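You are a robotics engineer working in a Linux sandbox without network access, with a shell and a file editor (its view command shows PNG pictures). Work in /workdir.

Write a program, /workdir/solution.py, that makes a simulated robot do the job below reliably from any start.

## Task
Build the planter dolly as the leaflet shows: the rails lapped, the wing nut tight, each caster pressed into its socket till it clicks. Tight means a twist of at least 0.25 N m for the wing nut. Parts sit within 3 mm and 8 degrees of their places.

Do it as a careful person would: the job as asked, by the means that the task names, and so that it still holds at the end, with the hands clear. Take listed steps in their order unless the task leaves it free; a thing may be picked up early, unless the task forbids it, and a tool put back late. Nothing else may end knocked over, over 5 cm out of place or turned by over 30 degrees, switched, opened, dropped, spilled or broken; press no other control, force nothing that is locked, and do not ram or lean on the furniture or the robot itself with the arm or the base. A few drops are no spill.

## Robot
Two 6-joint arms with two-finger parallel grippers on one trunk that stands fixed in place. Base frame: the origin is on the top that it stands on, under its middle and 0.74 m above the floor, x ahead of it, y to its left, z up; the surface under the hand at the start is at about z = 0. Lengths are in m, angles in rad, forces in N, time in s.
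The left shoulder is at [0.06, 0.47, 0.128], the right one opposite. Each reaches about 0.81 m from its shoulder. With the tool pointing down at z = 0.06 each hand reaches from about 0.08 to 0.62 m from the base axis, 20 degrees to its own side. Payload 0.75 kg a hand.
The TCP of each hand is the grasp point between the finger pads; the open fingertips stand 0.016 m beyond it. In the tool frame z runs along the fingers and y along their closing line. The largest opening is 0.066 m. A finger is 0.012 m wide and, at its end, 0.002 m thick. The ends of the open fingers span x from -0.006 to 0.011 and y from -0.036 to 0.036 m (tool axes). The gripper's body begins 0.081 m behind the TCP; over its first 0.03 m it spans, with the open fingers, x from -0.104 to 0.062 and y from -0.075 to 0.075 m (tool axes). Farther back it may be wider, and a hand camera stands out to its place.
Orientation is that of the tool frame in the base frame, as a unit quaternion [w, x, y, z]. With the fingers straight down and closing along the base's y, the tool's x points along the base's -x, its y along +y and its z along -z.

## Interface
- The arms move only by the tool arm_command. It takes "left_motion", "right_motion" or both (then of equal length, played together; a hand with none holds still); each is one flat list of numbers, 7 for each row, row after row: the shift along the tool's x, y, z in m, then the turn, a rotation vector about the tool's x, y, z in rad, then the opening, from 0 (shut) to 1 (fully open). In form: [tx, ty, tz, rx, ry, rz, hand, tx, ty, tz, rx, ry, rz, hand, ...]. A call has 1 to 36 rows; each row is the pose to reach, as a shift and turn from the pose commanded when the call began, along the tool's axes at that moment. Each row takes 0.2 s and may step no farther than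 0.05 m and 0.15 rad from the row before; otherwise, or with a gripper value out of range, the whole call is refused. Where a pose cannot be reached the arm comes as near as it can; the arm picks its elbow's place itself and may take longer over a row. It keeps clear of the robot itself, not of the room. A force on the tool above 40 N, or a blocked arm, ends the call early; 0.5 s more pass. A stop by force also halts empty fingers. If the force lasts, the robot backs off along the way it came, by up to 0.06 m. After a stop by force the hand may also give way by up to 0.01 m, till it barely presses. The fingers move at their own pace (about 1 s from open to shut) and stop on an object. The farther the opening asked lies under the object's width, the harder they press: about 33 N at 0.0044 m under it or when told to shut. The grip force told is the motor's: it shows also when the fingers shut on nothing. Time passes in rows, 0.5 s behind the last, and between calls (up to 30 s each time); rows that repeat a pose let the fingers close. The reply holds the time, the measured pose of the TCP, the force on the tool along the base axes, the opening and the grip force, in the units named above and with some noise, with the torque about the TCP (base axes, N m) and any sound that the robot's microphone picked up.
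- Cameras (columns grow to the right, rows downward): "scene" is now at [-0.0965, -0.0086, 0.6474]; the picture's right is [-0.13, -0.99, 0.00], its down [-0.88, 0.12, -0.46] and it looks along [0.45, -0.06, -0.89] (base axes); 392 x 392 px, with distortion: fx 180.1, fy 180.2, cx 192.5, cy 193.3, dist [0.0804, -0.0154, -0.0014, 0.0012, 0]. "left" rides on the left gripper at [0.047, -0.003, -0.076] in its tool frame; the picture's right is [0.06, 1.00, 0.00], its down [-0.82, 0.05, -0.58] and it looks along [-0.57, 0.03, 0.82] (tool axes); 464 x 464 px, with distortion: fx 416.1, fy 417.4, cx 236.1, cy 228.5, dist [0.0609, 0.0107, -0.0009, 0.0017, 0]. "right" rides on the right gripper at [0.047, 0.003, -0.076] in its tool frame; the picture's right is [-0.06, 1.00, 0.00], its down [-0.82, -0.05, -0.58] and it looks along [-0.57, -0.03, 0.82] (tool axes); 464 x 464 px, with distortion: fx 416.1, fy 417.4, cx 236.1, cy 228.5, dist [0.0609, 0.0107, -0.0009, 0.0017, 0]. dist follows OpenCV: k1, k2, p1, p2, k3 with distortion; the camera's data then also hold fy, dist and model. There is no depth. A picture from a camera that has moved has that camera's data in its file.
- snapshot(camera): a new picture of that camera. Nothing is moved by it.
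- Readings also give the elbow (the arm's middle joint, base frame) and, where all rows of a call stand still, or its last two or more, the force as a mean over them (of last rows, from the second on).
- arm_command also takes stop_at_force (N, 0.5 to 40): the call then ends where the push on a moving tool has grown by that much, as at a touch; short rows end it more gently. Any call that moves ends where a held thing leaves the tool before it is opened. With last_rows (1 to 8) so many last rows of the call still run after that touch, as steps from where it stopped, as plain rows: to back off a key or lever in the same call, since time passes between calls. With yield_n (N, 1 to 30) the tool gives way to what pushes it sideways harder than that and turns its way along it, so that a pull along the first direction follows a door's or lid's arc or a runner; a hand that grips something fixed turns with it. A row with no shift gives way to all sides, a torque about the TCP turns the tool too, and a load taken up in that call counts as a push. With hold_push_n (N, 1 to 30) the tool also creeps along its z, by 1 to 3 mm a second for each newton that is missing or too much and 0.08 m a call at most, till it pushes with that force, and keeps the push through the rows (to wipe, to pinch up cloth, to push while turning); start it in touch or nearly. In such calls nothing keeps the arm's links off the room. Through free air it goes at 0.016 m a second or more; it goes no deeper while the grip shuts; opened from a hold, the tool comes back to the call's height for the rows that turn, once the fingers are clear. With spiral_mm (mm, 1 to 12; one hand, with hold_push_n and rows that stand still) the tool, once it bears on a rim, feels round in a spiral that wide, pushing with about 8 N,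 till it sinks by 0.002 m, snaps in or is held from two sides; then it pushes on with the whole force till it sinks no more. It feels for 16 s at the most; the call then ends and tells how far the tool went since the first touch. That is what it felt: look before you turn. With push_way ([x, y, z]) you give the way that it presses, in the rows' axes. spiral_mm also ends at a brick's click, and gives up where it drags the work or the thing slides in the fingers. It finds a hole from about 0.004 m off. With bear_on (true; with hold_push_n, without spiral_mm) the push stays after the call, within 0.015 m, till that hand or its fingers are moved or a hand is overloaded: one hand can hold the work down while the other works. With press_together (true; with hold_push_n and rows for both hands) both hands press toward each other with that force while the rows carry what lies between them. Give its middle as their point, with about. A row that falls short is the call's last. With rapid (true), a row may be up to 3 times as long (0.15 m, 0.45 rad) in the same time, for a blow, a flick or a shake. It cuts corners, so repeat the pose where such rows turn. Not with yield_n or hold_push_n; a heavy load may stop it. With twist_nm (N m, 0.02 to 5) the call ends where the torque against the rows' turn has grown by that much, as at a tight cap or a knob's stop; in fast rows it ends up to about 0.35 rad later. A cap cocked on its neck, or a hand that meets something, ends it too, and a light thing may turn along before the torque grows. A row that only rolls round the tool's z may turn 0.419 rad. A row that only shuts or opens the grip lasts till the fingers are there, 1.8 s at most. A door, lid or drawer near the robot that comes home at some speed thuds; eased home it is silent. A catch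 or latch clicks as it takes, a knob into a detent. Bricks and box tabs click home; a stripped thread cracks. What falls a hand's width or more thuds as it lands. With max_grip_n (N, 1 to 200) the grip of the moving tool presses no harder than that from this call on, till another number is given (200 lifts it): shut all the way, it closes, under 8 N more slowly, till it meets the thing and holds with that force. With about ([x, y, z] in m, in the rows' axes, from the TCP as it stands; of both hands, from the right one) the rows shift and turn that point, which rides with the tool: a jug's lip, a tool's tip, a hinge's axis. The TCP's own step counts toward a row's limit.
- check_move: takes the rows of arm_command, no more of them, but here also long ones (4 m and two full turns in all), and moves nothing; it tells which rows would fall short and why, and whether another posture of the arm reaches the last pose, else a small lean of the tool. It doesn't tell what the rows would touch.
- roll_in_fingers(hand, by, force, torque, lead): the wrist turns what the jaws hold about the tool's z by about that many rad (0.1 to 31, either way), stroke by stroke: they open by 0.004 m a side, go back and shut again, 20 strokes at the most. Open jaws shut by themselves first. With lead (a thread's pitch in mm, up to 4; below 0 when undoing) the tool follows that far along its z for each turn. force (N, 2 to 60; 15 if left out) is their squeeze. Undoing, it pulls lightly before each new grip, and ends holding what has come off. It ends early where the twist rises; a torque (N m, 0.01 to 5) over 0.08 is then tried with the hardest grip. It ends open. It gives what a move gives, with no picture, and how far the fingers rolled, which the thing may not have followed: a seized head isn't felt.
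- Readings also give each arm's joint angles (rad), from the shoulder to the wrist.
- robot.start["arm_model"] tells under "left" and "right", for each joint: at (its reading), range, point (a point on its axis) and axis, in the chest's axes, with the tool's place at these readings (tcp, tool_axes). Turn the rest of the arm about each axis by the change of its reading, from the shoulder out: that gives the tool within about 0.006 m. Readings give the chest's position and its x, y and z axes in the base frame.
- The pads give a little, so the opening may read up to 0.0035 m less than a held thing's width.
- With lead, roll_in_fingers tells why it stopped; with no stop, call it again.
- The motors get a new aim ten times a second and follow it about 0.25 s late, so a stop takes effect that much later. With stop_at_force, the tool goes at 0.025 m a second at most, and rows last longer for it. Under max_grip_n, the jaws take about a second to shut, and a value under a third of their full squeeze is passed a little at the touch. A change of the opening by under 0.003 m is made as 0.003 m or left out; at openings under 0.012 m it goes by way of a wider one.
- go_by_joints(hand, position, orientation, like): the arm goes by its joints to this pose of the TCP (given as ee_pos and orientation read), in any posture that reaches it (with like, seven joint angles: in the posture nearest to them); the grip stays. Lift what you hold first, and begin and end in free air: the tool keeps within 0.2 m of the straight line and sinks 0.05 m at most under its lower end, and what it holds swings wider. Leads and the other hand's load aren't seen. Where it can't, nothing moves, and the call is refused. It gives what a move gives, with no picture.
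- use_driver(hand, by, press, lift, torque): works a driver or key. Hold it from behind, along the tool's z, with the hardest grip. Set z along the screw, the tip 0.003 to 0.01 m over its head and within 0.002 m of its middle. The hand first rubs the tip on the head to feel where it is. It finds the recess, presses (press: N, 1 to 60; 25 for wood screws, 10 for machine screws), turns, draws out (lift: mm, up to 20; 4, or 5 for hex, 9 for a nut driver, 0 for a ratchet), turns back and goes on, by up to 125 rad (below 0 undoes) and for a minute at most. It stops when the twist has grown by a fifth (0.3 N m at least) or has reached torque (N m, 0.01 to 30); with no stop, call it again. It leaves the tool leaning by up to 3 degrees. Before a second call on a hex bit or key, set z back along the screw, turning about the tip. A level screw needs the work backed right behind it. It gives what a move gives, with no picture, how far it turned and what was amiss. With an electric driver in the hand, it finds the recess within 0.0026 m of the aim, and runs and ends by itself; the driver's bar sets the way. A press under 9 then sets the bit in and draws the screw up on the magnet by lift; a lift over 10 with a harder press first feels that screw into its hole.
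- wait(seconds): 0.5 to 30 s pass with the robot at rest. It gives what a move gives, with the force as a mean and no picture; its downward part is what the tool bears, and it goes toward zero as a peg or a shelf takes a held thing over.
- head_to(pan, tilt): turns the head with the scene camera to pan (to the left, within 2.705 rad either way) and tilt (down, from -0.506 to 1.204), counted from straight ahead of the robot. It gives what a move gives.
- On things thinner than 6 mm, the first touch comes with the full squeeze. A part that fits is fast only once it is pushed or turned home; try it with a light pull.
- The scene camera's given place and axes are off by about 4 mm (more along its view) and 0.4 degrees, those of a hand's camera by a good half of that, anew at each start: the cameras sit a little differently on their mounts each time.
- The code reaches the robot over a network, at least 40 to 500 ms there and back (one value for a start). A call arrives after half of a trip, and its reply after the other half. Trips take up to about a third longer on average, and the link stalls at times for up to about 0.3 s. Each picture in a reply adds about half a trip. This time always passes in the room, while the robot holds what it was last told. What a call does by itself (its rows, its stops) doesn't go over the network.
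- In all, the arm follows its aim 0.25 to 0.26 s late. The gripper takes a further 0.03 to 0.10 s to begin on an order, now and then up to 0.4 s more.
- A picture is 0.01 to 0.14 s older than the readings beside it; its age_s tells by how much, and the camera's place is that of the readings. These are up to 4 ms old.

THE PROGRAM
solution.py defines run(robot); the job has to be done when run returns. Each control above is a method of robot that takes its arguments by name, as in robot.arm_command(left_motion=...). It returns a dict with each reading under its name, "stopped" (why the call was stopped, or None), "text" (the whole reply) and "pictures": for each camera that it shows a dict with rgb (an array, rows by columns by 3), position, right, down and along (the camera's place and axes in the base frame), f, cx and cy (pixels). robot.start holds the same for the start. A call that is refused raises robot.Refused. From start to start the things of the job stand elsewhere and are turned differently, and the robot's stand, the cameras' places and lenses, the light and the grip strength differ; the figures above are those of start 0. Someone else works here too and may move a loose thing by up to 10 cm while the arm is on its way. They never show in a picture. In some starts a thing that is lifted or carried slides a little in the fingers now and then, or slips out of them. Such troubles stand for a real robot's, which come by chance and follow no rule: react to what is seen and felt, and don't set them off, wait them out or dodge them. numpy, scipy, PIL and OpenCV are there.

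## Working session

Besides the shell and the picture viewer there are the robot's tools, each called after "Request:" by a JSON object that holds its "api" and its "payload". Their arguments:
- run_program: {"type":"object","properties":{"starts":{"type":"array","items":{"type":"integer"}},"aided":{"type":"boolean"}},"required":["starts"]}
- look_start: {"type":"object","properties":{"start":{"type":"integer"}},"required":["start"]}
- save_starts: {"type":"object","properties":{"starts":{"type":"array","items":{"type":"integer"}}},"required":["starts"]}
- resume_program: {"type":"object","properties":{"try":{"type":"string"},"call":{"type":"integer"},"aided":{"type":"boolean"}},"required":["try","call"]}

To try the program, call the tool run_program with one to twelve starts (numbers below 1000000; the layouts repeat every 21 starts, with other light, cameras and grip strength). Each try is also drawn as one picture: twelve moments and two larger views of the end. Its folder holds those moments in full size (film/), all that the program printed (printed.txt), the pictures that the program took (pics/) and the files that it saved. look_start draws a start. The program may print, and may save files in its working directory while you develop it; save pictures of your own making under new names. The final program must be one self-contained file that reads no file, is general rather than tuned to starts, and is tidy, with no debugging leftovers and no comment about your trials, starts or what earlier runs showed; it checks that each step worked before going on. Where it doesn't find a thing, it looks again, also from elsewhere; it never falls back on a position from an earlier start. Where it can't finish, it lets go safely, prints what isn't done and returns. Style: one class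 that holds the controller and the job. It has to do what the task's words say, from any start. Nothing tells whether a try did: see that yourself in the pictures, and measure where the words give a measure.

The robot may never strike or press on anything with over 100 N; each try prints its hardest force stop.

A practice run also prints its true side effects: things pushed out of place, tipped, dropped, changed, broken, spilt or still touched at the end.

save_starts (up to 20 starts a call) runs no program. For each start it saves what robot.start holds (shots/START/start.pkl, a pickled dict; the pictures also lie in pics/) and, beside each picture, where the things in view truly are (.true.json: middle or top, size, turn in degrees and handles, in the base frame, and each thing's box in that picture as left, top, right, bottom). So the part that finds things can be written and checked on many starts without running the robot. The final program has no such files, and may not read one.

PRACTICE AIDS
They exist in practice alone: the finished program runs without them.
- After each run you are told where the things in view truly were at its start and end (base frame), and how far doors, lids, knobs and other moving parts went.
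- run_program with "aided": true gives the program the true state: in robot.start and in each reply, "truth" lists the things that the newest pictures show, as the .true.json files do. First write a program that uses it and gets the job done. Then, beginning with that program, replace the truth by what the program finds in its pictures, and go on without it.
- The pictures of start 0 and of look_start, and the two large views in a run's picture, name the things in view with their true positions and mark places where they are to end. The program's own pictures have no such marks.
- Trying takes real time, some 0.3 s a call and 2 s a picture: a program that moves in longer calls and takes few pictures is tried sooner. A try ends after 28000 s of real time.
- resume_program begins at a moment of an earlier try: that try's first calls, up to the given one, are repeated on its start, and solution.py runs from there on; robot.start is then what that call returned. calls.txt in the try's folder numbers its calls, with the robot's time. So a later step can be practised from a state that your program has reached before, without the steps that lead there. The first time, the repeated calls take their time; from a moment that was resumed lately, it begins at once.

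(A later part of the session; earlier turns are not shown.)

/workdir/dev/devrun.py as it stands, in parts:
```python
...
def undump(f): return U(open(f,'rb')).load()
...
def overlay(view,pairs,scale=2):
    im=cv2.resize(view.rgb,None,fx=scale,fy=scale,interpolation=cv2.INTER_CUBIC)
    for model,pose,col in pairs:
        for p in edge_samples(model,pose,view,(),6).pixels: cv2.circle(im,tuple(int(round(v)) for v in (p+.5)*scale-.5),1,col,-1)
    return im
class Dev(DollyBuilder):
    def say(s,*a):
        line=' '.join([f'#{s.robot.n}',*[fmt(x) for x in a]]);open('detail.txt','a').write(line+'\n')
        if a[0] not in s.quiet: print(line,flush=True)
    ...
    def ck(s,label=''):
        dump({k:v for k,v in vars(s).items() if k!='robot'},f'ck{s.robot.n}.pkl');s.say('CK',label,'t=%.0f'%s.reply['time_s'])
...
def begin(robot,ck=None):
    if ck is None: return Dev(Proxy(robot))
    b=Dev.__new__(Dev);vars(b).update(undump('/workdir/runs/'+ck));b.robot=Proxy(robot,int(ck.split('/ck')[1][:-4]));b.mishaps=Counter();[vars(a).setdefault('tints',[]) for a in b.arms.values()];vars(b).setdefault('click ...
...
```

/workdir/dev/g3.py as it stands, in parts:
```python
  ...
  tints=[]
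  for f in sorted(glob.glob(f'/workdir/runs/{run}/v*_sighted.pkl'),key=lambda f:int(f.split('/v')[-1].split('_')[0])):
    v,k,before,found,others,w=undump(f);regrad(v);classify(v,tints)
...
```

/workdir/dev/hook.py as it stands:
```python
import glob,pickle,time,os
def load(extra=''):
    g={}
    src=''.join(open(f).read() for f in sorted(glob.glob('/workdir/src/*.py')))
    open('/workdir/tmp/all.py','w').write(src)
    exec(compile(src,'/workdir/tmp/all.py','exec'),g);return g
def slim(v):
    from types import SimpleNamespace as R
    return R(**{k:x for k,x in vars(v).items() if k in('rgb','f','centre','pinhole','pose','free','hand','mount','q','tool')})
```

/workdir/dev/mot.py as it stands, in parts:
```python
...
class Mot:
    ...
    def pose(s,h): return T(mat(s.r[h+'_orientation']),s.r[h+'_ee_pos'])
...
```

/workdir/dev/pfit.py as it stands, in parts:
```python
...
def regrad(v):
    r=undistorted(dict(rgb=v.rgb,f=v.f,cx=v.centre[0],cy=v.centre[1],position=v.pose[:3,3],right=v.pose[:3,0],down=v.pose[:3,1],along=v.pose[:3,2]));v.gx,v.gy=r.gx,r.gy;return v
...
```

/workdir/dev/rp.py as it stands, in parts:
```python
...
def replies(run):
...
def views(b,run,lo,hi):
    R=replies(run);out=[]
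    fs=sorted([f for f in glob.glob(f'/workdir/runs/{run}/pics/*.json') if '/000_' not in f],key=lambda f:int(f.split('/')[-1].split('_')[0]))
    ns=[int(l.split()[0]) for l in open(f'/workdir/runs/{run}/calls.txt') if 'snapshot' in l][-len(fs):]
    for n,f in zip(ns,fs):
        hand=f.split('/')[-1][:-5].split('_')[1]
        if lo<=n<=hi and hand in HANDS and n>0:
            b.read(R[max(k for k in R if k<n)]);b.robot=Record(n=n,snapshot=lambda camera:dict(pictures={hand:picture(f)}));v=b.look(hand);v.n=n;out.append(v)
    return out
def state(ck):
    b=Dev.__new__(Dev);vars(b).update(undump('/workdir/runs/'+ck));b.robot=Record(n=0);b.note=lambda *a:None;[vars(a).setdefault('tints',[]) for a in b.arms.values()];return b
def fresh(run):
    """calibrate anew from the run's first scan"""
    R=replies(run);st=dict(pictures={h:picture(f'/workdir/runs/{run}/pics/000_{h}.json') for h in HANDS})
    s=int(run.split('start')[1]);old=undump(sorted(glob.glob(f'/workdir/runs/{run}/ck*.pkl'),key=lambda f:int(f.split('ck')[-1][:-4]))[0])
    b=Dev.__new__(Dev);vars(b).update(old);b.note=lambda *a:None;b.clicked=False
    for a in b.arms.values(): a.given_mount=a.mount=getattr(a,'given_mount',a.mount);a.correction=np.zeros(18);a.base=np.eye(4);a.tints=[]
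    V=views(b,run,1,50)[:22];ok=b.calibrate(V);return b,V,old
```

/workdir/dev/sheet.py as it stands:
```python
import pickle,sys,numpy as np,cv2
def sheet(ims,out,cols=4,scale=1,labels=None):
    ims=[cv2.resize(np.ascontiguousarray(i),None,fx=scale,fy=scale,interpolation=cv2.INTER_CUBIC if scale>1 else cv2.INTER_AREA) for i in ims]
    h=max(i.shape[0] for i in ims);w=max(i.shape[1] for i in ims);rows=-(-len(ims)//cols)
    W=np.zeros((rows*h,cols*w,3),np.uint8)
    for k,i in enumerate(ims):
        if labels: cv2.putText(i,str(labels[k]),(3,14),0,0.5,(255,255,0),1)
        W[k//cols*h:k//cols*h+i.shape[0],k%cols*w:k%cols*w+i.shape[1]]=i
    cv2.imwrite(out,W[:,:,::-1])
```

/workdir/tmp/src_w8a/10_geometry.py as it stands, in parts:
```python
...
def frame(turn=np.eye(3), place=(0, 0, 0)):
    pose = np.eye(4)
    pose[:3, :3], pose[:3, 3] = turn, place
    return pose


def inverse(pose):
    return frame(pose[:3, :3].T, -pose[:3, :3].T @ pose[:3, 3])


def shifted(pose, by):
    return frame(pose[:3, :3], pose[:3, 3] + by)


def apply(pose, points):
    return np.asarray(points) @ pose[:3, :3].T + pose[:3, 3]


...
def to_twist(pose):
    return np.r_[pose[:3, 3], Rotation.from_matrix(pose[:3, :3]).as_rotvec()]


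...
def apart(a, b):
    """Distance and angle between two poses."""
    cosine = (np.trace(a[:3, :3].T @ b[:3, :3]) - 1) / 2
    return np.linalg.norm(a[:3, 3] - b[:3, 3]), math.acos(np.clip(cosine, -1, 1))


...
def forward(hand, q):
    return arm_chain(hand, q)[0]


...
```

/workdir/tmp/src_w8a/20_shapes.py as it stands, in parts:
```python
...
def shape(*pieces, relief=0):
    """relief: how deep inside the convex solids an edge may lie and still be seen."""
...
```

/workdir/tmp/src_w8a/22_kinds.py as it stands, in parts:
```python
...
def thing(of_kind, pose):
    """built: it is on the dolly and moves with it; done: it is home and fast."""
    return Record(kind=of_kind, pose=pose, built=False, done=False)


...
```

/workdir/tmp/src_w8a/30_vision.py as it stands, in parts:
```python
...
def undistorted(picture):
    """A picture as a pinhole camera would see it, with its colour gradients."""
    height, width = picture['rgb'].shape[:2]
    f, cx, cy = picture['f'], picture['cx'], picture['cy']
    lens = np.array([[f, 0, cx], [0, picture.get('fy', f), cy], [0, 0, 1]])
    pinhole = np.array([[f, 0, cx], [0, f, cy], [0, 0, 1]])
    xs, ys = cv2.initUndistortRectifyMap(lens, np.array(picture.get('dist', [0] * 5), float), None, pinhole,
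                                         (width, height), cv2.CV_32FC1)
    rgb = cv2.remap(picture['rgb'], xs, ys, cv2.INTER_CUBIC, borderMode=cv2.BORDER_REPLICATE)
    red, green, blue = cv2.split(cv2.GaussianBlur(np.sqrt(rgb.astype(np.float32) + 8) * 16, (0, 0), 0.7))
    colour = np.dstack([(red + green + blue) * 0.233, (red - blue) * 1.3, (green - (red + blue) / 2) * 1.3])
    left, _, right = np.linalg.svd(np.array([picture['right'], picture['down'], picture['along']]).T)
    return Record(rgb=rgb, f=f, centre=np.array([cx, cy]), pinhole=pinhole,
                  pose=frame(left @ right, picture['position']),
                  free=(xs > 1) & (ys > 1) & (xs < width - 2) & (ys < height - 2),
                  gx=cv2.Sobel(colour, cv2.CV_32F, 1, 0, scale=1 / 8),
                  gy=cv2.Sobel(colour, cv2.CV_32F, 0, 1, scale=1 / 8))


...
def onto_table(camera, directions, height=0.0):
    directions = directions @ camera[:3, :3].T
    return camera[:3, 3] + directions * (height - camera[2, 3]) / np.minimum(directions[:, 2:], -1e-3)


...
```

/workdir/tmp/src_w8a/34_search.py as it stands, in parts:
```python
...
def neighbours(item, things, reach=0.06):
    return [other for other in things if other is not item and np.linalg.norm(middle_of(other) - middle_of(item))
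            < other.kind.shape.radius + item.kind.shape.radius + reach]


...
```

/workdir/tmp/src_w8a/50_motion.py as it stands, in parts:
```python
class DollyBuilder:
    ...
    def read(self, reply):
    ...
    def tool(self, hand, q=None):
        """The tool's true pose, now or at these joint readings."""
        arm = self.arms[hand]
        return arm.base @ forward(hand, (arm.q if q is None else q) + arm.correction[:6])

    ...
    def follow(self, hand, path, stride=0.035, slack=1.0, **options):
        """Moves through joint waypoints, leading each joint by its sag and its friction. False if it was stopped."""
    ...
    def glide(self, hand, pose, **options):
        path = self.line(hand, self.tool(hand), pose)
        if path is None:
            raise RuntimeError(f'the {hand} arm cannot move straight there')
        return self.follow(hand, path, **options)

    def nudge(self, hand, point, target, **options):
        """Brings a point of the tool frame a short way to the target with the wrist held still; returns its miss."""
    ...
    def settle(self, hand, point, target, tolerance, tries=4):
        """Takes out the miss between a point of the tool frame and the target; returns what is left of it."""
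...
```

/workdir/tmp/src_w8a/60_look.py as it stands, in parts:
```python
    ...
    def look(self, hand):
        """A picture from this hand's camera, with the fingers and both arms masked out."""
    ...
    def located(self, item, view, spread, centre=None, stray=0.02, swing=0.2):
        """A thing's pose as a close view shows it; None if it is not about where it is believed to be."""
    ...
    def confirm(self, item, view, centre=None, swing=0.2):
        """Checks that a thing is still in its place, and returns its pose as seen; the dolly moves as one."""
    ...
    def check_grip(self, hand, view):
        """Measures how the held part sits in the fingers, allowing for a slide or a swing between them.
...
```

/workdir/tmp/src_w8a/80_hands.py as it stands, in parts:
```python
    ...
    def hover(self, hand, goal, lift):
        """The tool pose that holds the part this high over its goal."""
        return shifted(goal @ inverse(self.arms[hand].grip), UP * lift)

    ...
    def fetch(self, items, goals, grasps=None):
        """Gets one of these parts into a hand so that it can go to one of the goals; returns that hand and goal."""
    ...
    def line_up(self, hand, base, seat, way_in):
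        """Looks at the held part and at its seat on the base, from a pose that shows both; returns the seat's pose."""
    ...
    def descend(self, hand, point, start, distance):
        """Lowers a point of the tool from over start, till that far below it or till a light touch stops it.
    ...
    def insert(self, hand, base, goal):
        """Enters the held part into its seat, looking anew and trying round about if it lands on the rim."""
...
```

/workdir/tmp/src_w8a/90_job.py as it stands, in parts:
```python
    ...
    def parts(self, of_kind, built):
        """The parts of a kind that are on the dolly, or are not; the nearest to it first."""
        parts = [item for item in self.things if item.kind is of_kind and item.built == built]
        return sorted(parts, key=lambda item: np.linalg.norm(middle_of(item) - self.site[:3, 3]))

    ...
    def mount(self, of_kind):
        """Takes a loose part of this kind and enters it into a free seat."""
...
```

View /workdir/tmp/a.png

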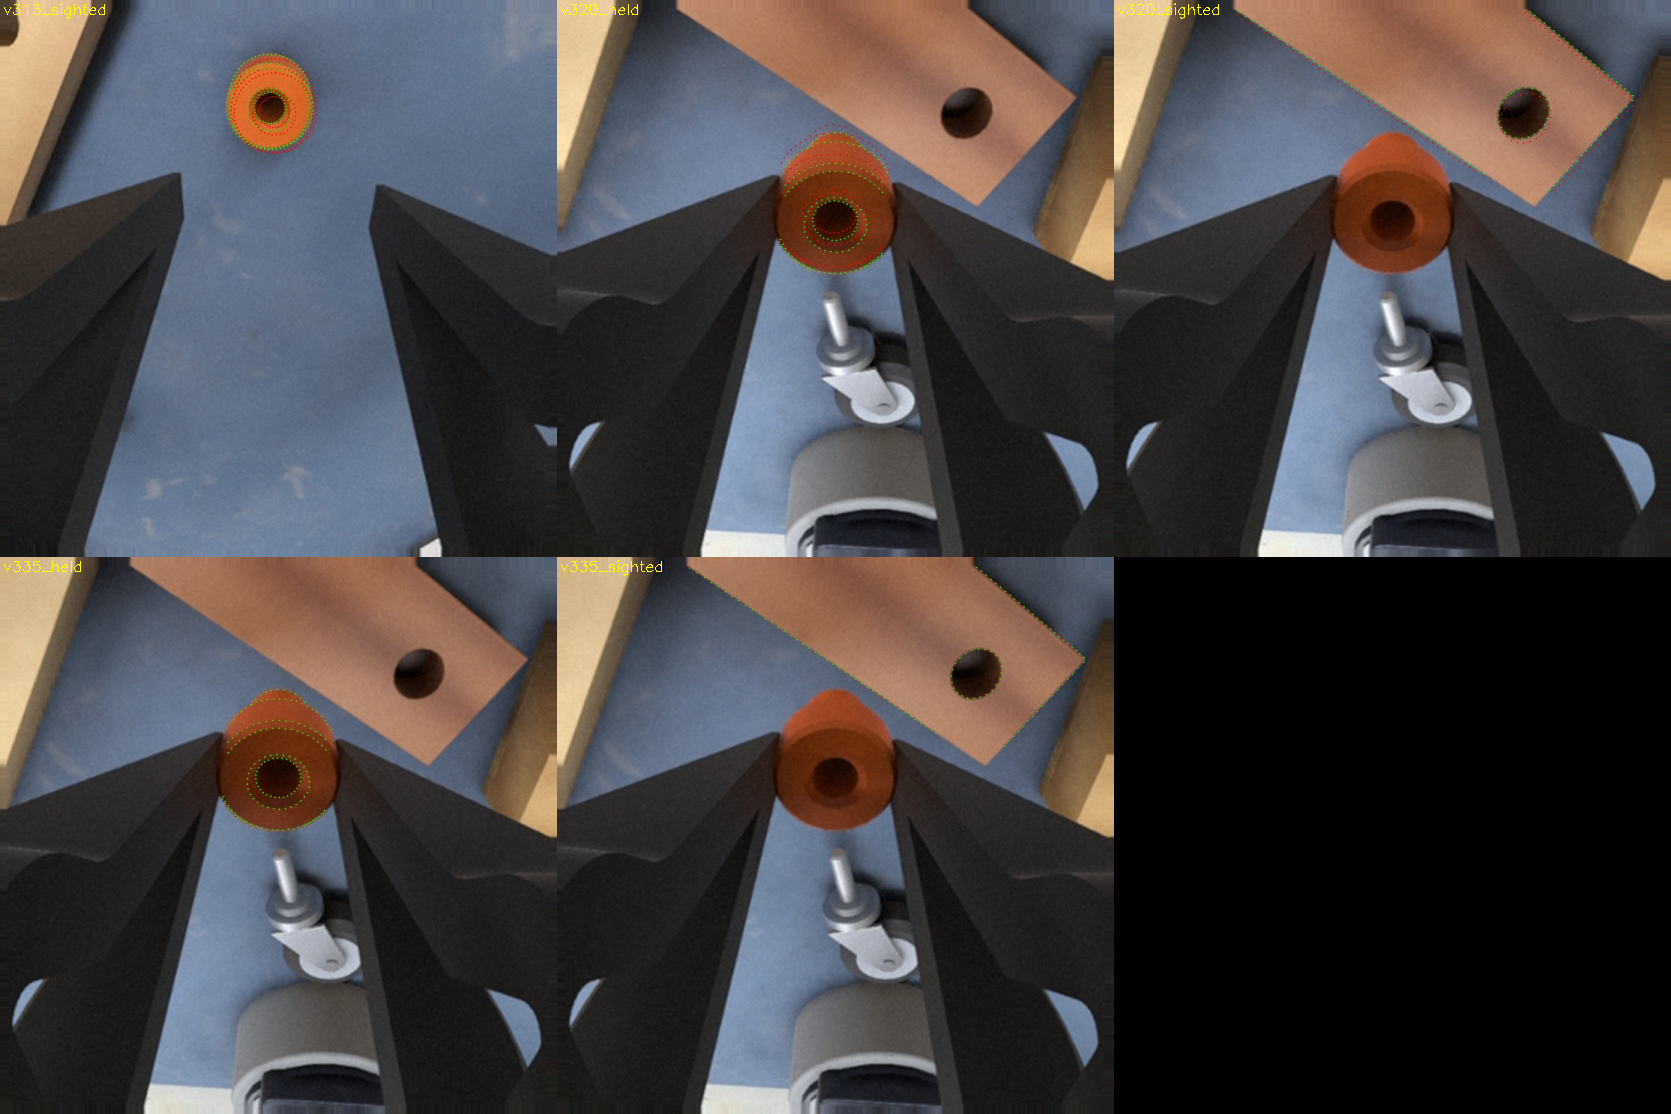

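```bash
cd /workdir; grep -l spiral runs/*/calls.txt 2>/dev/null | head; cat > dev/g5.py <<'EOF'
from pfit import *
for run in sys.argv[1:]:
  print(run)
  for f in sorted(glob.glob(f'/workdir/runs/{run}/v*_sighted.pkl'),key=lambda f:int(f.split('/v')[-1].split('_')[0])):
    v,k,before,found,others,w=undump(f)
    if k.colour!=WOOD or k is FRAME or not os.path.exists(f.replace('sighted','held')): continue
    regrad(v);it=thing(k,found);o=neighbours(it,others,.15)
    p=onto_table(v.pose,np.array([[0,0,1.]]),.026)[0];q=apply(found,k.shape.skin);c=q[np.linalg.norm(q-p,axis=1).argmin()]
    F=fit(k.shape,found,[v],frame(place=c),(.004,.004,.005,.05,.05,.04),o,7)
    r=to_twist(F.pose@inverse(found))[3:];hv,hk,hb,hf,_,_=undump(f.replace('sighted','held'))
    print(f.split('/')[-1][:5],v.hand[0],hk.name[:3],'tilt world',(r[:2]/DEG).round(1),'tool',(v.tool[:3,:3].T@r/DEG).round(1)[:2],'dz %.1f'%((apply(F.pose@inverse(found),c)-c)[2]*1000),'%.2f'%F.score,'q',v.q.round(2),'held',((inverse(v.tool)[:3,:3]@(hf-hb)[:3,3])*1000).round(1))
EOF
python3 dev/g5.py 039_start12 039_start11 | awk 'NR<8 || NR%3==0'
```

```text
039_start12
v075_ l cro tilt world [-0.2  0.1] tool [-0.2 -0.1] dz 0.0 0.65 q [-0.95  0.09  1.78  0.01  1.3   2.  ] held [-2.8  0.5  0.5]
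v144_ l win tilt world [ 1.3 -2.1] tool [-2.4 -0.8] dz 0.5 0.61 q [-1.    0.27  1.52 -0.    1.37 -0.32] held [-1.4  0.6  0.7]
v264_ l soc tilt world [-1.  -1.1] tool [-1.1 -1.1] dz 1.6 0.71 q [-0.7   0.16  1.8  -0.    1.22  0.83] held [-2.3  0.5  0.7]
v291_ l soc tilt world [-0.2  0. ] tool [ 0.2 -0.1] dz -0.2 0.75 q [-1.17 -0.03  2.02 -0.    1.17 -0.47] held [0.1 0.4 0.4]
v320_ l soc tilt world [ 0.  -0.2] tool [0.  0.2] dz 0.1 0.81 q [-1.18  0.4   1.43  0.    1.34  1.91] held [-1.9  0.3  0.4]
v335_ l soc tilt world [-0.1 -0.2] tool [-0.1  0.2] dz 0.1 0.81 q [-1.18  0.39  1.44  0.    1.35  1.91] held [-0.3  0.   0.8]
v360_ l soc tilt world [ 0.  -0.3] tool [0.  0.3] dz 0.2 0.81 q [-1.17  0.39  1.43  0.    1.35  1.91] held [-0.1  0.1  0.4]
v398_ l soc tilt world [ 0.1 -0.3] tool [0.  0.3] dz 0.1 0.81 q [-1.17  0.39  1.45 -0.    1.33  1.91] held [-0.   0.1  0.2]
v510_ l soc tilt world [-0.1 -0.2] tool [-0.1  0.2] dz -0.1 0.74 q [-1.2   0.52  1.14  0.    1.52  1.88] held [-0.6  0.   1.2]
v560_ l soc tilt world [-0.2  0. ] tool [-0.2 -0. ] dz 0.1 0.72 q [-1.18  0.57  1.2  -0.05  1.46  1.93] held [1.  0.2 0.2]
v603_ l soc tilt world [-0.2 -0.1] tool [-0.2  0.1] dz -0.0 0.73 q [-1.15  0.57  1.17 -0.1   1.49  1.96] held [ 0.  -0.  -0.1]
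v718_ l soc tilt world [0.6 0. ] tool [-0.5 -0.3] dz 0.8 0.76 q [-1.18  0.7   0.89  0.01  1.57 -1.76] held [-0.   0.   0.1]
039_start11
v151_ l win tilt world [-0.5 -2. ] tool [-2.  -0.4] dz 0.1 0.75 q [-0.87  0.02  1.86  0.07  1.29  0.7 ] held [-2.3  0.2  0.1]
v305_ l soc tilt world [ 0.3 -0.7] tool [-0.3  0.8] dz -0.0 0.77 q [-0.84  0.41  1.31  0.06  1.44  1.47] held [-0.5  0.   1. ]
v341_ l soc tilt world [ 0.5 -0.8] tool [-0.2  0.9] dz -0.2 0.78 q [-0.84  0.41  1.32  0.06  1.43  1.47] held [-0.2  0.   0.4]
v382_ l soc tilt world [ 0.3 -0.5] tool [-0.1  0.6] dz -0.2 0.76 q [-0.84  0.39  1.34  0.06  1.42  1.48] held [-0.1  0.   0.2]
v508_ l soc tilt world [-0.4  0.2] tool [0.4 0.1] dz 0.0 0.82 q [-0.6   0.14  1.81  0.06  1.22 -0.36] held [-0.3 -0.1  0.4]
```

```bash
cd /workdir; ls runs/039_start12/ck*; cat > solution.py <<'EOF'
import sys; sys.path.insert(0,'/workdir/dev')
from devrun import *
def run(robot):
    b=begin(robot,'039_start12/ck311.pkl');b.quiet=('settle','feed','sighted')
    seats=[(base,inverse(base.pose)@pose,pose) for base,pose in b.seats(SOCKET)]
    hand,goal=b.fetch(b.parts(SOCKET,False),[p for *_,p in seats])
    base,seat,_=next(e for e in seats if e[2] is goal);w=ENTRIES['socket'];arm=b.arms[hand]
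    goal=b.line_up(hand,base,seat,w);mouth=apply(goal,w.tip)+UP*w.travel
    b.ck()
    def see(label):
        v=b.look(hand);p=b.located(base,v,CLOSE_SPREAD,mouth)
        d=(apply(p@inverse(base.pose),mouth)-mouth)*1000 if p is not None else None
        b.say('see',label,d,'tip',(apply(v.tool@arm.grip,w.tip)-mouth)*1000,'q',arm.q)
    q0=arm.q.copy()
    for j,a in ((0,.04),(1,.04),(2,.04),(3,.08),(4,.08),(5,.1)):
        for s in (1,-1):
            b.follow(hand,[q0+np.eye(6)[j]*s*a,q0]);see(f'j{j} {s}')
    for d in ((0,0,45),(0,0,25),(0,0,10),(0,0,4),(15,0,6),(-15,0,6),(0,15,6),(0,-15,6),(30,0,6),(-30,0,6),(0,30,6),(0,-30,6)):
        b.glide(hand,shifted(b.hover(hand,goal,w.travel),np.array(d)*MM));see(str(d))
EOF
```

```text
runs/039_start12/ck1022.pkl
runs/039_start12/ck1039.pkl
runs/039_start12/ck105.pkl
runs/039_start12/ck154.pkl
runs/039_start12/ck256.pkl
runs/039_start12/ck283.pkl
runs/039_start12/ck311.pkl
runs/039_start12/ck47.pkl
runs/039_start12/ck481.pkl
runs/039_start12/ck63.pkl
runs/039_start12/ck674.pkl
runs/039_start12/ck738.pkl
runs/039_start12/ck785.pkl
runs/039_start12/ck843.pkl
runs/039_start12/ck860.pkl
runs/039_start12/ck909.pkl
runs/039_start12/ck91.pkl
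runs/039_start12/ck925.pkl
runs/039_start12/ck969.pkl
runs/039_start12/ck988.pkl
```

Request:
{"api": "resume_program", "payload": {"try": "runs/039_start12", "call": 311, "aided": true}}

```text
start 12: the program ran to its end; ended at 838 s after 58 calls; force stops 0; side effects: dol socket1 is still touched; picture: runs/040_start12/film.png
truly, at the start (base frame, m): bolt rail middle [0.419, 0.108, 0.02], turned 33.0 degrees; cross rail middle [0.083, 0.224, 0.013], turned -109.0 degrees; caster socket middle [0.377, 0.276, 0.016], turned -17.0 degrees; caster socket middle [0.354, 0.422, 0.016], turned -70.0 degrees; caster socket middle [0.397, 0.373, 0.016], turned 10.0 degrees; caster socket middle [0.455, 0.539, 0.016], turned -80.0 degrees; wing nut middle [0.244, 0.005, 0.009], turned -51.0 degrees; stem caster middle [0.098, -0.083, 0.013], turned 180.0 degrees; stem caster middle [0.112, 0.015, 0.013], turned -72.0 degrees; stem caster middle [0.287, -0.292, 0.013], turned 17.0 degrees; stem caster middle [0.425, -0.113, 0.013], turned 135.0 degrees; caster block middle [0.32, -0.155, 0.018], turned -90.0 degrees; caster block middle [0.215, -0.115, 0.018], turned -90.0 degrees; socket block middle [0.28, 0.425, 0.013], turned -90.0 degrees; leaflet middle [0.699, 0.125, 0.133], turned -90.0 degrees
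truly, at the end (base frame, m): bolt rail middle [0.292, 0.112, 0.02], turned 62.0 degrees; cross rail middle [0.292, 0.112, 0.013], turned 153.0 degrees; caster socket middle [0.235, -0.024, 0.049], turned 174.0 degrees; caster socket middle [0.181, 0.168, 0.023], turned -3.0 degrees; wing nut middle [0.292, 0.112, 0.038], turned -81.0 degrees; stem caster middle [0.098, -0.083, 0.013], turned 180.0 degrees; stem caster middle [0.112, 0.015, 0.013], turned -72.0 degrees; stem caster middle [0.287, -0.292, 0.013], turned 17.0 degrees; stem caster middle [0.425, -0.113, 0.013], turned 135.0 degrees; caster block middle [0.215, -0.115, 0.018], turned -90.0 degrees; caster block middle [0.32, -0.155, 0.018], turned -90.0 degrees
329 see j1 -1 [ 0.35 -0.17  0.32] tip [-2.17 40.93 44.13] q [[-1182.7   388.7  1434.7] mm [ -0.9  76.5 108.8] deg]
#331 see j2 1 [0.05 0.   0.13] tip [-5.86 45.74 23.69] q [[-1188.7   431.6  1440. ] mm [ -0.6  76.9 108.4] deg]
#333 see j2 -1 [ 0.17 -0.07  0.28] tip [-4.27 40.98 28.51] q [[-1186.3   426.3  1432.1] mm [ -1.   76.3 108.7] deg]
#335 see j3 1 [ 0.11 -0.    0.18] tip [-3.63 43.68 41.24] q [[-1187.    396.4  1434.6] mm [ -0.4  77.1 108.3] deg]
#337 see j3 -1 [-0.05 -0.18  0.17] tip [-5.78 42.15 42.57] q [[-1187.7   392.4  1435.7] mm [ -1.1  77.  108.4] deg]
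#339 see j4 1 [ 0.16 -0.04  0.25] tip [-2.37 42.41 42.83] q [[-1186.3   396.   1429. ] mm [ -0.4  77.4 108.8] deg]
#341 see j4 -1 [ 0.14 -0.13  0.28] tip [-1.85 39.36 42.78] q [[-1186.6   393.7  1432.9] mm [ -0.6  76.1 108.5] deg]
#343 see j5 1 [ 0.2  -0.08  0.21] tip [-5.3  43.53 43.05] q [[-1186.7   392.1  1434.6] mm [ -0.9  77.4 109. ] deg]
#345 see j5 -1 [ 0.13 -0.32  0.42] tip [-3.05 40.45 42.42] q [[-1186.7   394.6  1433.5] mm [ -0.7  76.5 108.1] deg]
#347 see (0, 0, 45) [ 0.17 -0.23  0.02] tip [ 0.22  3.89 45.86] q [[-1208.7   500.8  1248.9] mm [ -0.6  80.1 107.8] deg]
#349 see (0, 0, 25) [ 0.16 -0.09 -0.23] tip [ 3.71  0.55 26.25] q [[-1204.8   530.5  1263.2] mm [ -0.6  77.5 107.7] deg]
#351 see (0, 0, 10) [ 0.17  0.04 -0.28] tip [ 3.26  2.25 10.15] q [[-1204.3   540.2  1301.1] mm [ -0.6  74.8 107.4] deg]
#353 see (0, 0, 4) [ 0.22  0.04 -0.24] tip [1.6  3.12 2.84] q [[-1206.2   544.5  1321.9] mm [ -0.6  73.5 107.5] deg]
#355 see (15, 0, 6) [-0.08  0.05 -0.24] tip [17.    4.66  3.83] q [[-1177.1   566.6  1281.1] mm [ -0.6  75.  109.4] deg]
#357 see (-15, 0, 6) [ 0.03 -0.03 -0.34] tip [-11.37   1.39   4.25] q [[-1232.3   534.8  1335.1] mm [ -0.6  73.3 106.4] deg]
#359 see (0, 15, 6) [-0.05 -0.04 -0.26] tip [ 0.85 17.75  6.21] q [[-1197.3   496.5  1392.7] mm [ -0.6  72.2 107.9] deg]
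#361 see (0, -15, 6) [ 0.05 -0.11 -0.29] tip [  0.69 -10.06   7.19] q [[-1215.3   581.8  1244.6] mm [ -0.7  75.7 107. ] deg]
#363 see (30, 0, 6) [ 0.18 -0.19 -0.07] tip [33.77  1.44  7.33] q [[-1148.1   584.2  1238. ] mm [ -0.7  75.7 110.9] deg]
#365 see (-30, 0, 6) [ 0.13  0.   -0.17] tip [-28.96   1.16   4.59] q [[-1265.2   513.9  1368.2] mm [ -0.7  72.5 104.2] deg]
#367 see (0, 30, 6) [-0.13 -0.29 -0.15] tip [ 1.9  32.74  5.97] q [[-1183.1   450.4  1470.1] mm [ -0.6  70.4 108.9] deg]
#369 see (0, -30, 6) [ 0.21 -0.12 -0.13] tip [  2.09 -25.63   7.02] q [[-1225.1   638.7  1143.5] mm [ -0.6  78.4 106.5] deg]
```

```bash
cd /workdir; head -12 runs/040_start12/detail.txt | cut -c1-150; cat > dev/g6.py <<'EOF'
from pfit import *
b=state('040_start12/'+os.path.basename(glob.glob('runs/040_start12/ck*.pkl')[0]));arm=b.arms['left'];print(arm.mount,arm.given_mount,(arm.correction*1000).round(1),sep='\n')
ims=[]
for n in (353,355,357,361,365,369):
    v,k,before,found,others,w=undump(f'runs/040_start12/v{n}_sighted.pkl')
    im=overlay(v,[(k.shape,found,(0,255,0)),(SOCKET.shape,v.tool@arm.grip,(0,255,255))],4)[200:1150,500:1400];ims.append(im)
sheet(ims,'tmp/a.png',3,0.6)
EOF
python3 dev/g6.py
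```

```text
#313 sighted socket score 0.55/0.53 seen 147 0.990 [[-1.8  0.1  0.1] mm [ 0.  0. -0.] deg]
#316 settle [-1.47  0.16 -1.56]
#317 settle [-0.31 -0.07 -1.46]
#318 settle [0.13 0.01 0.44]
#319 shut left [[-1.4  1.3 -2.6] mm [-0.2 -0.4 -0.6] deg] 22.600
#321 held socket score 0.56/0.51 seen 157 [[-2.   0.4 -0.3] mm [ 0.8 -0.3  0.1] deg]
#321 sighted bolt rail score 0.81/0.77 seen 128 0.979 [[1.2 1.1 0.4] mm [0. 0. 0.] deg]
#321 CK  t=771
#323 sighted bolt rail score 0.82/0.78 seen 127 0.982 [[ 0.2 -0.2  0.2] mm [ 0. -0. -0.] deg]
#323 see j0 1 [ 0.16 -0.19  0.22] tip [-3.4  41.12 43.14] q [[-1184.7   397.6  1425.3] mm [ -0.8  77.2 109. ] deg]
#325 sighted bolt rail score 0.82/0.78 seen 127 0.980 [[ 0.1 -0.2  0.3] mm [ 0. -0. -0.] deg]
#325 see j0 -1 [ 0.13 -0.2   0.25] tip [-3.24 40.44 43.6 ] q [[-1189.    396.9  1425.4] mm [ -0.7  77.1 108.7] deg]
[[ 0.06 -0.82 -0.57  0.05]
 [ 1.    0.05  0.04 -0.  ]
 [-0.   -0.58  0.82 -0.08]
 [ 0.    0.    0.    1.  ]]
[[ 0.06 -0.82 -0.57  0.05]
 [ 1.    0.05  0.04 -0.  ]
 [-0.   -0.58  0.82 -0.07]
 [ 0.    0.    0.    1.  ]]
[ -1.8  -6.9  -0.5  11.3 -19.2   3.8  -0.5   0.3  -0.2  -6.   -5.3   0.   -3.8   1.8   0.8   1.6   9.2  -0. ]
```

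View /workdir/tmp/a.png

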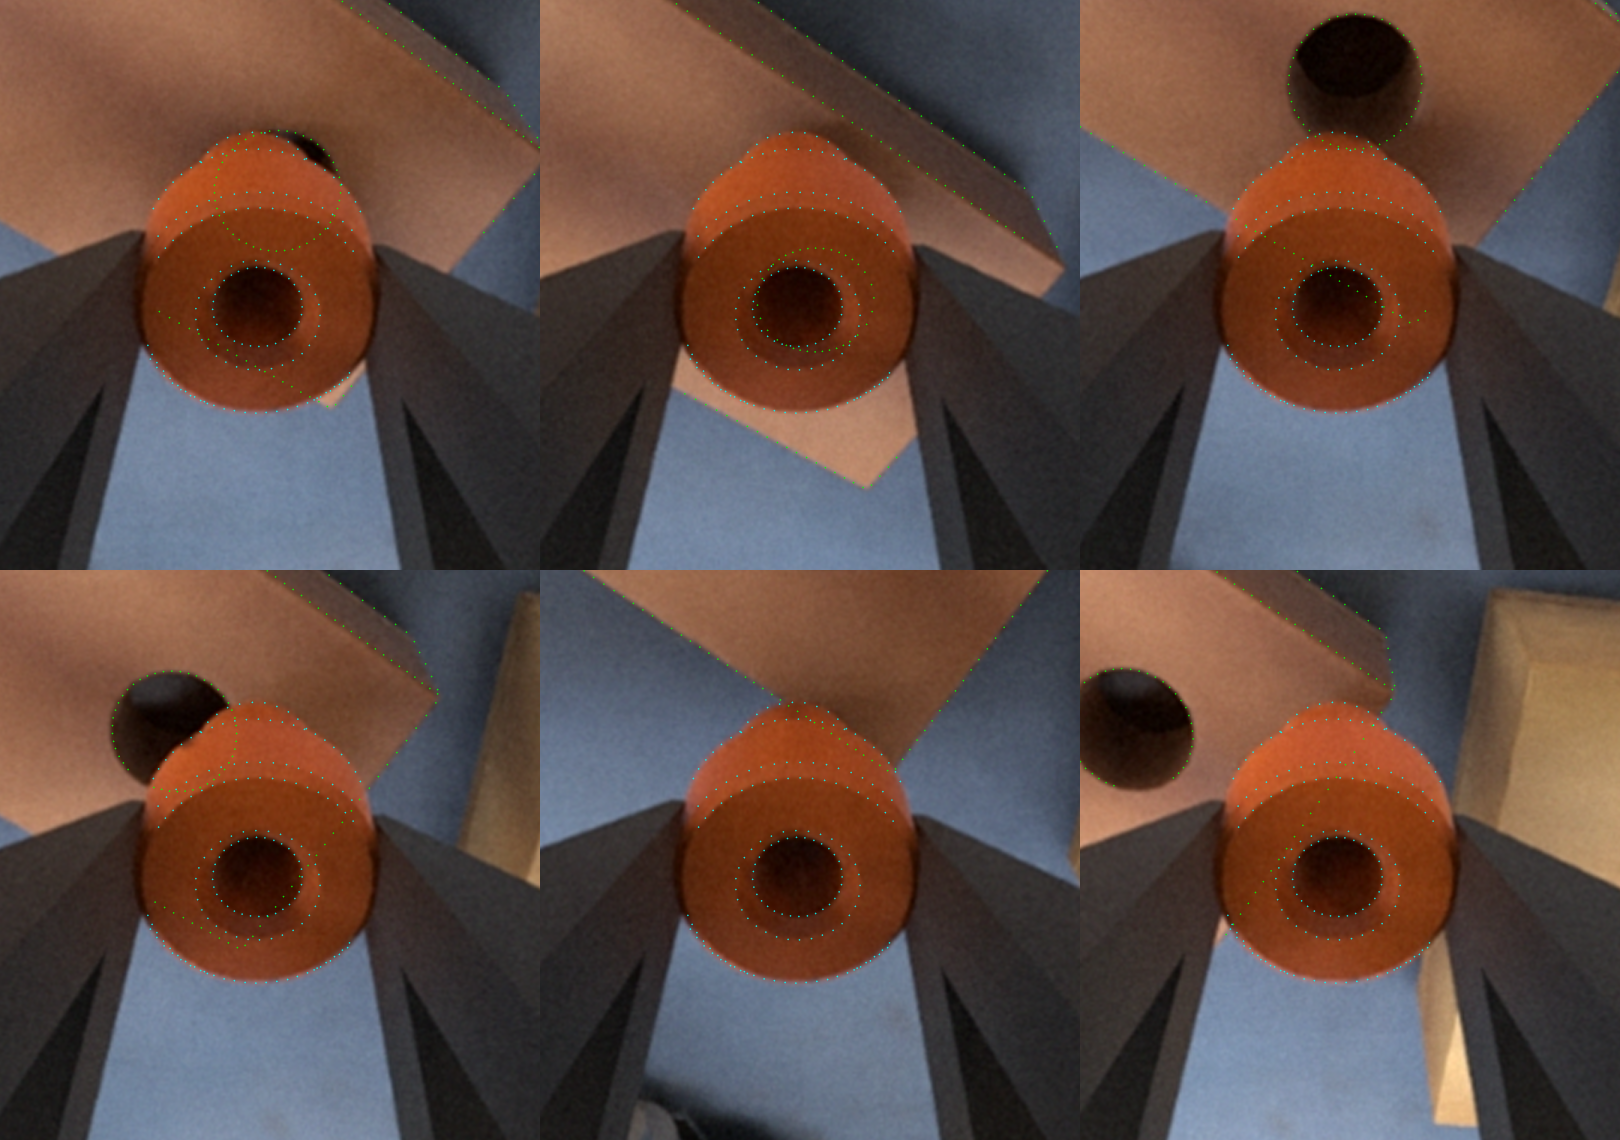

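```bash
cd /workdir; cat > dev/g7.py <<'EOF'
from pfit import *
b=state('040_start12/'+os.path.basename(glob.glob('runs/040_start12/ck*.pkl')[0]));arm=b.arms['left']
np.set_printoptions(precision=2)
print('grip',arm.grip[:3,3]*1000,arm.grip[:3,2],'mount',arm.mount[:3,3]*1000,arm.given_mount[:3,3]*1000)
for n in (321,323,347,353,355,357,361,365,369):
    v,k,before,found,others,w=undump(f'runs/040_start12/v{n}_sighted.pkl');regrad(v)
    ax=v.tool@frame(place=arm.grasp.spot);p=v.tool@arm.grip
    for sp in (GRIP_SPREAD,(.01,.01,.01,.1,.1,.01)):
        F=fit(SOCKET.shape,p,[v],ax,sp,(),7);g=inverse(v.tool)@F.pose
        print(n,'tip',g[:3,3]*1000,'top',apply(g,(0,0,.031))*1000,'%.2f'%F.score,end=' | ')
    print()
import json
for s in (0,4,11,12):
    T=json.load(open(glob.glob(f'shots/{s}/pics/*scene.true.json')[0]));T=T['things'] if isinstance(T,dict) else T
    print(s,{t['name']:t.get('size') for t in T})
EOF
python3 dev/g7.py; grep -h ' shut ' runs/039_start{4,6,11,12}/detail.txt | awk '{print $NF}' | tr '\n' ' '
```

```text
grip [ 3.76 -0.03 39.33] [-0.    0.02 -1.  ] mount [ 50.21  -1.88 -75.42] [ 45.81  -1.6  -74.64]
321 tip [ 3.56 -0.03 39.76] top [3.5  0.48 8.76] 0.56 | 321 tip [ 3.56 -0.03 39.76] top [3.5  0.48 8.76] 0.56 | 
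323 tip [ 3.57 -0.03 39.69] top [3.54 0.49 8.7 ] 0.56 | 323 tip [ 3.57 -0.03 39.69] top [3.53 0.49 8.7 ] 0.56 | 
347 tip [ 3.45  0.02 39.86] top [3.45 0.48 8.87] 0.55 | 347 tip [ 3.45  0.02 39.87] top [3.45 0.48 8.87] 0.54 | 
353 tip [ 3.7   0.09 39.59] top [3.61 0.46 8.59] 0.51 | 353 tip [ 3.7   0.09 39.59] top [3.61 0.46 8.59] 0.51 | 
355 tip [ 3.69  0.15 39.78] top [3.51 0.48 8.78] 0.48 | 355 tip [ 3.7   0.15 39.77] top [3.51 0.48 8.78] 0.48 | 
357 tip [ 3.64  0.17 39.69] top [3.55 0.48 8.69] 0.51 | 357 tip [ 3.64  0.18 39.69] top [3.55 0.48 8.69] 0.51 | 
361 tip [ 3.85 -0.2  39.51] top [3.64 0.46 8.51] 0.51 | 361 tip [ 3.85 -0.2  39.51] top [3.64 0.46 8.52] 0.51 | 
365 tip [ 3.51  0.07 39.77] top [3.51 0.46 8.77] 0.51 | 365 tip [ 3.51  0.08 39.78] top [3.5  0.46 8.78] 0.51 | 
369 tip [ 3.74  0.14 39.62] top [3.56 0.46 8.62] 0.52 | 369 tip [ 3.74  0.14 39.62] top [3.56 0.46 8.62] 0.52 | 
0 {'bolt rail': [0.3, 0.045, 0.04], 'cross rail': [0.3, 0.045, 0.026], 'caster socket': [0.024, 0.023, 0.031], 'wing nut': [0.041, 0.017, 0.023], 'stem caster': [0.048, 0.027, 0.084], 'socket block': [0.199, 0.044, 0.026], 'caster block': [0.141, 0.07, 0.036], 'leaflet': [0.42, 0.193, 0.265]}
4 {'bolt rail': [0.3, 0.045, 0.04], 'cross rail': [0.3, 0.045, 0.026], 'caster socket': [0.024, 0.023, 0.031], 'wing nut': [0.041, 0.017, 0.023], 'stem caster': [0.048, 0.027, 0.084], 'socket block': [0.199, 0.044, 0.026], 'caster block': [0.141, 0.07, 0.036], 'leaflet': [0.42, 0.193, 0.265]}
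11 {'bolt rail': [0.3, 0.045, 0.04], 'cross rail': [0.3, 0.045, 0.026], 'caster socket': [0.024, 0.023, 0.031], 'wing nut': [0.041, 0.017, 0.023], 'stem caster': [0.048, 0.027, 0.084], 'caster block': [0.141, 0.07, 0.036], 'socket block': [0.199, 0.044, 0.026], 'leaflet': [0.42, 0.193, 0.265]}
12 {'bolt rail': [0.3, 0.045, 0.04], 'cross rail': [0.3, 0.045, 0.026], 'caster socket': [0.024, 0.023, 0.031], 'wing nut': [0.041, 0.017, 0.023], 'stem caster': [0.048, 0.027, 0.084], 'caster block': [0.141, 0.07, 0.036], 'socket block': [0.199, 0.044, 0.026], 'leaflet': [0.42, 0.193, 0.265]}
22.100 44.800 39.800 44.800 44.800 39.800 16.800 16.800 16.800 16.800 16.800 16.800 16.800 16.800 16.800 16.200 16.800 16.500 16.800 22.100 22.100 22.400 22.700 44.800 44.800 44.800 44.800 22.600 44.800 44.800 39.800 16.800 16.800 16.800 16.800 16.800 16.800 16.800 16.800 16.800 16.800 16.800 16.800 16.800 22.400 22.800 22.600 22.200 22.600 44.600 44.800 44.600 44.800 44.800 44.800 44.600 44.600 39.800 16.700 16.700 16.700 16.700 16.700 16.700 16.700 16.700 16.700 16.700 16.700 16.700 16.700 22.000 22.000 22.100 22.900 22.300 44.800 44.600 44.600 44.800 44.600 44.800 44.800 44.600 44.600 39.700 39.800 16.800 16.800 16.800 16.800 16.800 16.800 16.800 16.800 16.800 16.800 16.300 16.800 16.300 22.700 22.100 22.600 22.400 22.700 22.700 44.800 44.600 44.800 44.800 44.800 44.500 44.800 
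```

```bash
cd /workdir; cat > solution.py <<'EOF'
import sys; sys.path.insert(0,'/workdir/dev')
from devrun import *
def run(robot):
    b=begin(robot,'040_start12/ck321.pkl');b.quiet=('settle','feed','sighted','held')
    hand='left';arm=b.arms[hand];w=ENTRIES['socket']
    base,goal=min(b.seats(SOCKET),key=lambda s:apart(s[1],b.tool(hand)@arm.grip)[1]+50*apart(s[1],b.tool(hand)@arm.grip)[0])
    tip=apply(arm.grip,w.tip);b.glide(hand,b.hover(hand,goal,w.travel+.012));seat=inverse(base.pose)@goal
    for x,y in [(0,0),(1.5,0),(-1.5,0),(0,1.5),(0,-1.5),(1.5,1.5),(-1.5,1.5),(1.5,-1.5),(-1.5,-1.5),(3,0),(-3,0),(0,3),(0,-3),(0,0)]:
        mouth=apply(base.pose@seat,w.tip)+UP*w.travel
        b.nudge(hand,tip,mouth+np.array([x,y,7])*MM);b.settle(hand,tip,mouth+np.array([x,y,4])*MM,.7*MM,4)
        d=b.descend(hand,tip,mouth+np.array([x,y,0])*MM,.005)
        v=b.look(hand);b.confirm(base,v,mouth);b.check_grip(hand,v);m2=apply(base.pose@seat,w.tip)+UP*w.travel
        b.say('try',x,y,'depth %.1f'%(d*1000),'off',(apply(v.tool@arm.grip,w.tip)-m2)*1000,'moved',(m2-mouth)*1000)
        b.glide(hand,shifted(b.tool(hand),UP*.012))
EOF
```

```text
(no output)
```

Request:
{"api": "resume_program", "payload": {"try": "runs/040_start12", "call": 321, "aided": true}}

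```text
start 12: the program crashed; ended at 962 s after 144 calls; force stops 0; side effects: dol socket1 is still touched; picture: runs/041_start12/film.png
truly, at the start (base frame, m): bolt rail middle [0.419, 0.108, 0.02], turned 33.0 degrees; cross rail middle [0.083, 0.224, 0.013], turned -109.0 degrees; caster socket middle [0.377, 0.276, 0.016], turned -17.0 degrees; caster socket middle [0.354, 0.422, 0.016], turned -70.0 degrees; caster socket middle [0.397, 0.373, 0.016], turned 10.0 degrees; caster socket middle [0.455, 0.539, 0.016], turned -80.0 degrees; wing nut middle [0.244, 0.005, 0.009], turned -51.0 degrees; stem caster middle [0.098, -0.083, 0.013], turned 180.0 degrees; stem caster middle [0.112, 0.015, 0.013], turned -72.0 degrees; stem caster middle [0.287, -0.292, 0.013], turned 17.0 degrees; stem caster middle [0.425, -0.113, 0.013], turned 135.0 degrees; caster block middle [0.32, -0.155, 0.018], turned -90.0 degrees; caster block middle [0.215, -0.115, 0.018], turned -90.0 degrees; socket block middle [0.28, 0.425, 0.013], turned -90.0 degrees; leaflet middle [0.699, 0.125, 0.133], turned -90.0 degrees
truly, at the end (base frame, m): bolt rail middle [0.292, 0.114, 0.02], turned 62.0 degrees; cross rail middle [0.292, 0.114, 0.013], turned 153.0 degrees; caster socket middle [0.237, -0.002, 0.043], turned 178.0 degrees; caster socket middle [0.181, 0.17, 0.023], turned -2.0 degrees; caster socket middle [0.455, 0.539, 0.016], turned -80.0 degrees; wing nut middle [0.292, 0.114, 0.038], turned -82.0 degrees; stem caster middle [0.098, -0.083, 0.013], turned 180.0 degrees; stem caster middle [0.112, 0.015, 0.013], turned -72.0 degrees; stem caster middle [0.287, -0.292, 0.013], turned 17.0 degrees; caster block middle [0.215, -0.115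, 0.018], turned -90.0 degrees; caster block middle [0.32, -0.155, 0.018], turned -90.0 degrees; socket block middle [0.28, 0.425, 0.013], turned -90.0 degrees
#332 try 0 0 depth -0.6 off [2.79 2.11 0.29] moved [ 0.25 -0.33  0.  ]
#343 try 1.500 0 depth -0.7 off [3.16 3.42 0.57] moved [0.02 0.16 0.  ]
#355 try -1.500 0 depth -0.4 off [0.67 4.13 0.37] moved [-0.06 -0.21  0.  ]
#366 try 0 1.500 depth -0.8 off [2.01 3.83 0.72] moved [ 0.18 -0.1   0.  ]
#379 try 0 -1.500 depth -0.9 off [2.01 1.55 1.01] moved [-0.  -0.3  0. ]
#393 try 1.500 1.500 depth -1.5 off [3.82 4.29 1.44] moved [0.08 0.11 0.  ]
#403 try -1.500 1.500 depth -0.9 off [0.25 5.03 0.82] moved [-0.02  0.11  0.  ]
#414 try 1.500 -1.500 depth -2.0 off [3.79 0.9  1.9 ] moved [ 0.11 -0.92  0.  ]
#425 try -1.500 -1.500 depth 3.8 off [ 0.44  0.65 -3.67] moved [ 0.35 -0.17  0.  ]
#436 try 3 0 depth -2.4 off [6.8  1.31 2.72] moved [-1.18  0.77  0.  ]
#448 try -3 0 depth 3.5 off [ 0.01  0.56 -3.15] moved [-1.1   2.54  0.  ]
#456 try 0 3 depth -1.6 off [1.58 4.99 1.57] moved [0.07 0.58 0.  ]
#465 try 0 -3 depth -2.7 off [ 3.1  -0.09  2.66] moved [ 0.17 -0.65  0.  ]
Traceback (most recent call last):
  File "solution.py", line 14, in run
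    b.glide(hand,shifted(b.tool(hand),UP*.012))
    ~~~~~~~^^^^^^^^^^^^^^^^^^^^^^^^^^^^^^^^^^^^
  File "/workdir/tmp/all.py", line 1047, in glide
    raise RuntimeError(f'the {hand} arm cannot move straight there')
RuntimeError: the left arm cannot move straight there
```

```bash
cd /workdir; cat > dev/g8.py <<'EOF'
from rp import *
for run in sys.argv[1:]:
    R=replies(run);ck=sorted(glob.glob(f'/workdir/runs/{run}/ck*.pkl'))[0];b=state(ck[14:])
    fs=sorted([f for f in glob.glob(f'/workdir/runs/{run}/pics/*.json') if '/000_' not in f],key=lambda f:int(f.split('/')[-1].split('_')[0]))
    ns=[int(l.split()[0]) for l in open(f'/workdir/runs/{run}/calls.txt') if 'snapshot' in l][-len(fs):]
    D={h:[] for h in HANDS}
    for n,f in zip(ns,fs):
        hand=f.split('/')[-1][:-5].split('_')[1];d=json.load(open(f))
        b.read(R[max(k for k in R if k<n)]);arm=b.arms[hand]
        m=apply(inverse(forward(hand,arm.q)),d['position'])
        D[hand].append((m-arm.given_mount[:3,3])*1000)
    for h in HANDS: print(run,h,'median',np.median(D[h],0),'sd',np.std(D[h],0),'given',b.arms[h].given_mount[:3,3]*1000,'true',b.arms[h].mount[:3,3]*1000)
EOF
python3 dev/g8.py 039_start{4,6,9,11,12,15} 037_start{2,3}; cat runs/039_start12/pics/000_left.json; echo; cat $(ls runs/039_start12/pics/*left.json | sed -n 3p)
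```

```text
039_start4 left median [0.28 1.05 0.16] sd [1.32 1.19 0.29] given [ 47.23  -4.23 -75.05] true [ 47.12  -2.08 -75.1 ]
039_start4 right median [-0.35 -0.02 -0.09] sd [0.57 0.33 0.33] given [ 47.37   2.89 -74.76] true [ 48.76   3.97 -74.5 ]
039_start6 left median [-1.43  0.15  0.04] sd [0.91 0.91 0.48] given [ 48.26  -2.89 -75.15] true [ 48.35  -1.19 -73.3 ]
039_start6 right median [-0.4  -0.26 -0.11] sd [0.54 0.46 0.33] given [ 47.3    3.06 -74.87] true [ 43.49   4.63 -68.46]
039_start9 left median [-0.74  0.1  -0.1 ] sd [0.94 0.97 0.37] given [ 47.96  -3.74 -74.92] true [ 46.48  -3.56 -75.68]
039_start9 right median [-0.16 -0.03 -0.06] sd [0.56 0.35 0.23] given [ 47.21   2.96 -74.9 ] true [ 47.39   2.37 -77.53]
039_start11 left median [ 1.21  0.28 -0.04] sd [0.89 0.68 0.47] given [ 46.07  -2.64 -75.06] true [ 44.16  -2.62 -70.81]
039_start11 right median [ 0.51  0.24 -0.26] sd [0.75 0.4  0.33] given [ 46.67   2.57 -74.71] true [ 46.11   1.89 -76.97]
039_start12 left median [ 1.71 -0.84 -0.12] sd [1.08 1.28 0.57] given [ 45.81  -1.6  -74.64] true [ 50.21  -1.88 -75.42]
039_start12 right median [ 0.14 -0.32 -0.12] sd [0.72 0.47 0.43] given [ 46.84   3.   -74.61] true [ 47.89   3.88 -78.96]
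039_start15 left median [-0.21  0.81  0.22] sd [1.07 1.23 0.5 ] given [ 46.1   -4.31 -74.8 ] true [ 45.85  -4.16 -75.65]
039_start15 right median [-0.   -0.09  0.22] sd [0.72 0.36 0.42] given [ 47.01   2.87 -74.66] true [ 45.57   3.59 -74.59]
037_start2 left median [-0.64  0.69 -0.23] sd [0.75 0.9  0.33] given [ 47.68  -4.09 -74.89] true [ 44.3   -3.59 -72.77]
037_start2 right median [-0.23 -0.09 -0.04] sd [0.49 0.3  0.32] given [ 47.4    2.96 -74.93] true [ 50.59   5.32 -77.8 ]
037_start3 left median [ 1.08 -1.16 -0.13] sd [0.99 0.92 0.4 ] given [ 46.24  -1.42 -74.73] true [ 49.96  -0.96 -78.81]
037_start3 right median [ 0.33 -0.17 -0.11] sd [0.5  0.31 0.22] given [ 46.69   2.89 -74.72] true [ 48.76   0.83 -80.28]
{"position": [0.2841, 0.2563, 0.2945], "right": [-0.059, 0.9983, 0.0071], "down": [0.8209, 0.0445, 0.5693], "along": [0.568, 0.0394, -0.822], "f": 416.1, "cx": 236.1, "cy": 228.5, "fy": 417.4, "dist": [0.0609, 0.0107, -0.0009, 0.0017, 0], "model": "radial", "age_s": 0.037}
{"position": [0.2906, 0.7545, 0.3194], "right": [0.659, 0.7522, 0.0046], "down": [0.6568, -0.5783, 0.484], "along": [0.3667, -0.3159, -0.8751], "f": 416.1, "cx": 236.1, "cy": 228.5, "fy": 417.4, "dist": [0.0609, 0.0107, -0.0009, 0.0017, 0], "model": "radial", "age_s": 0.024}
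```

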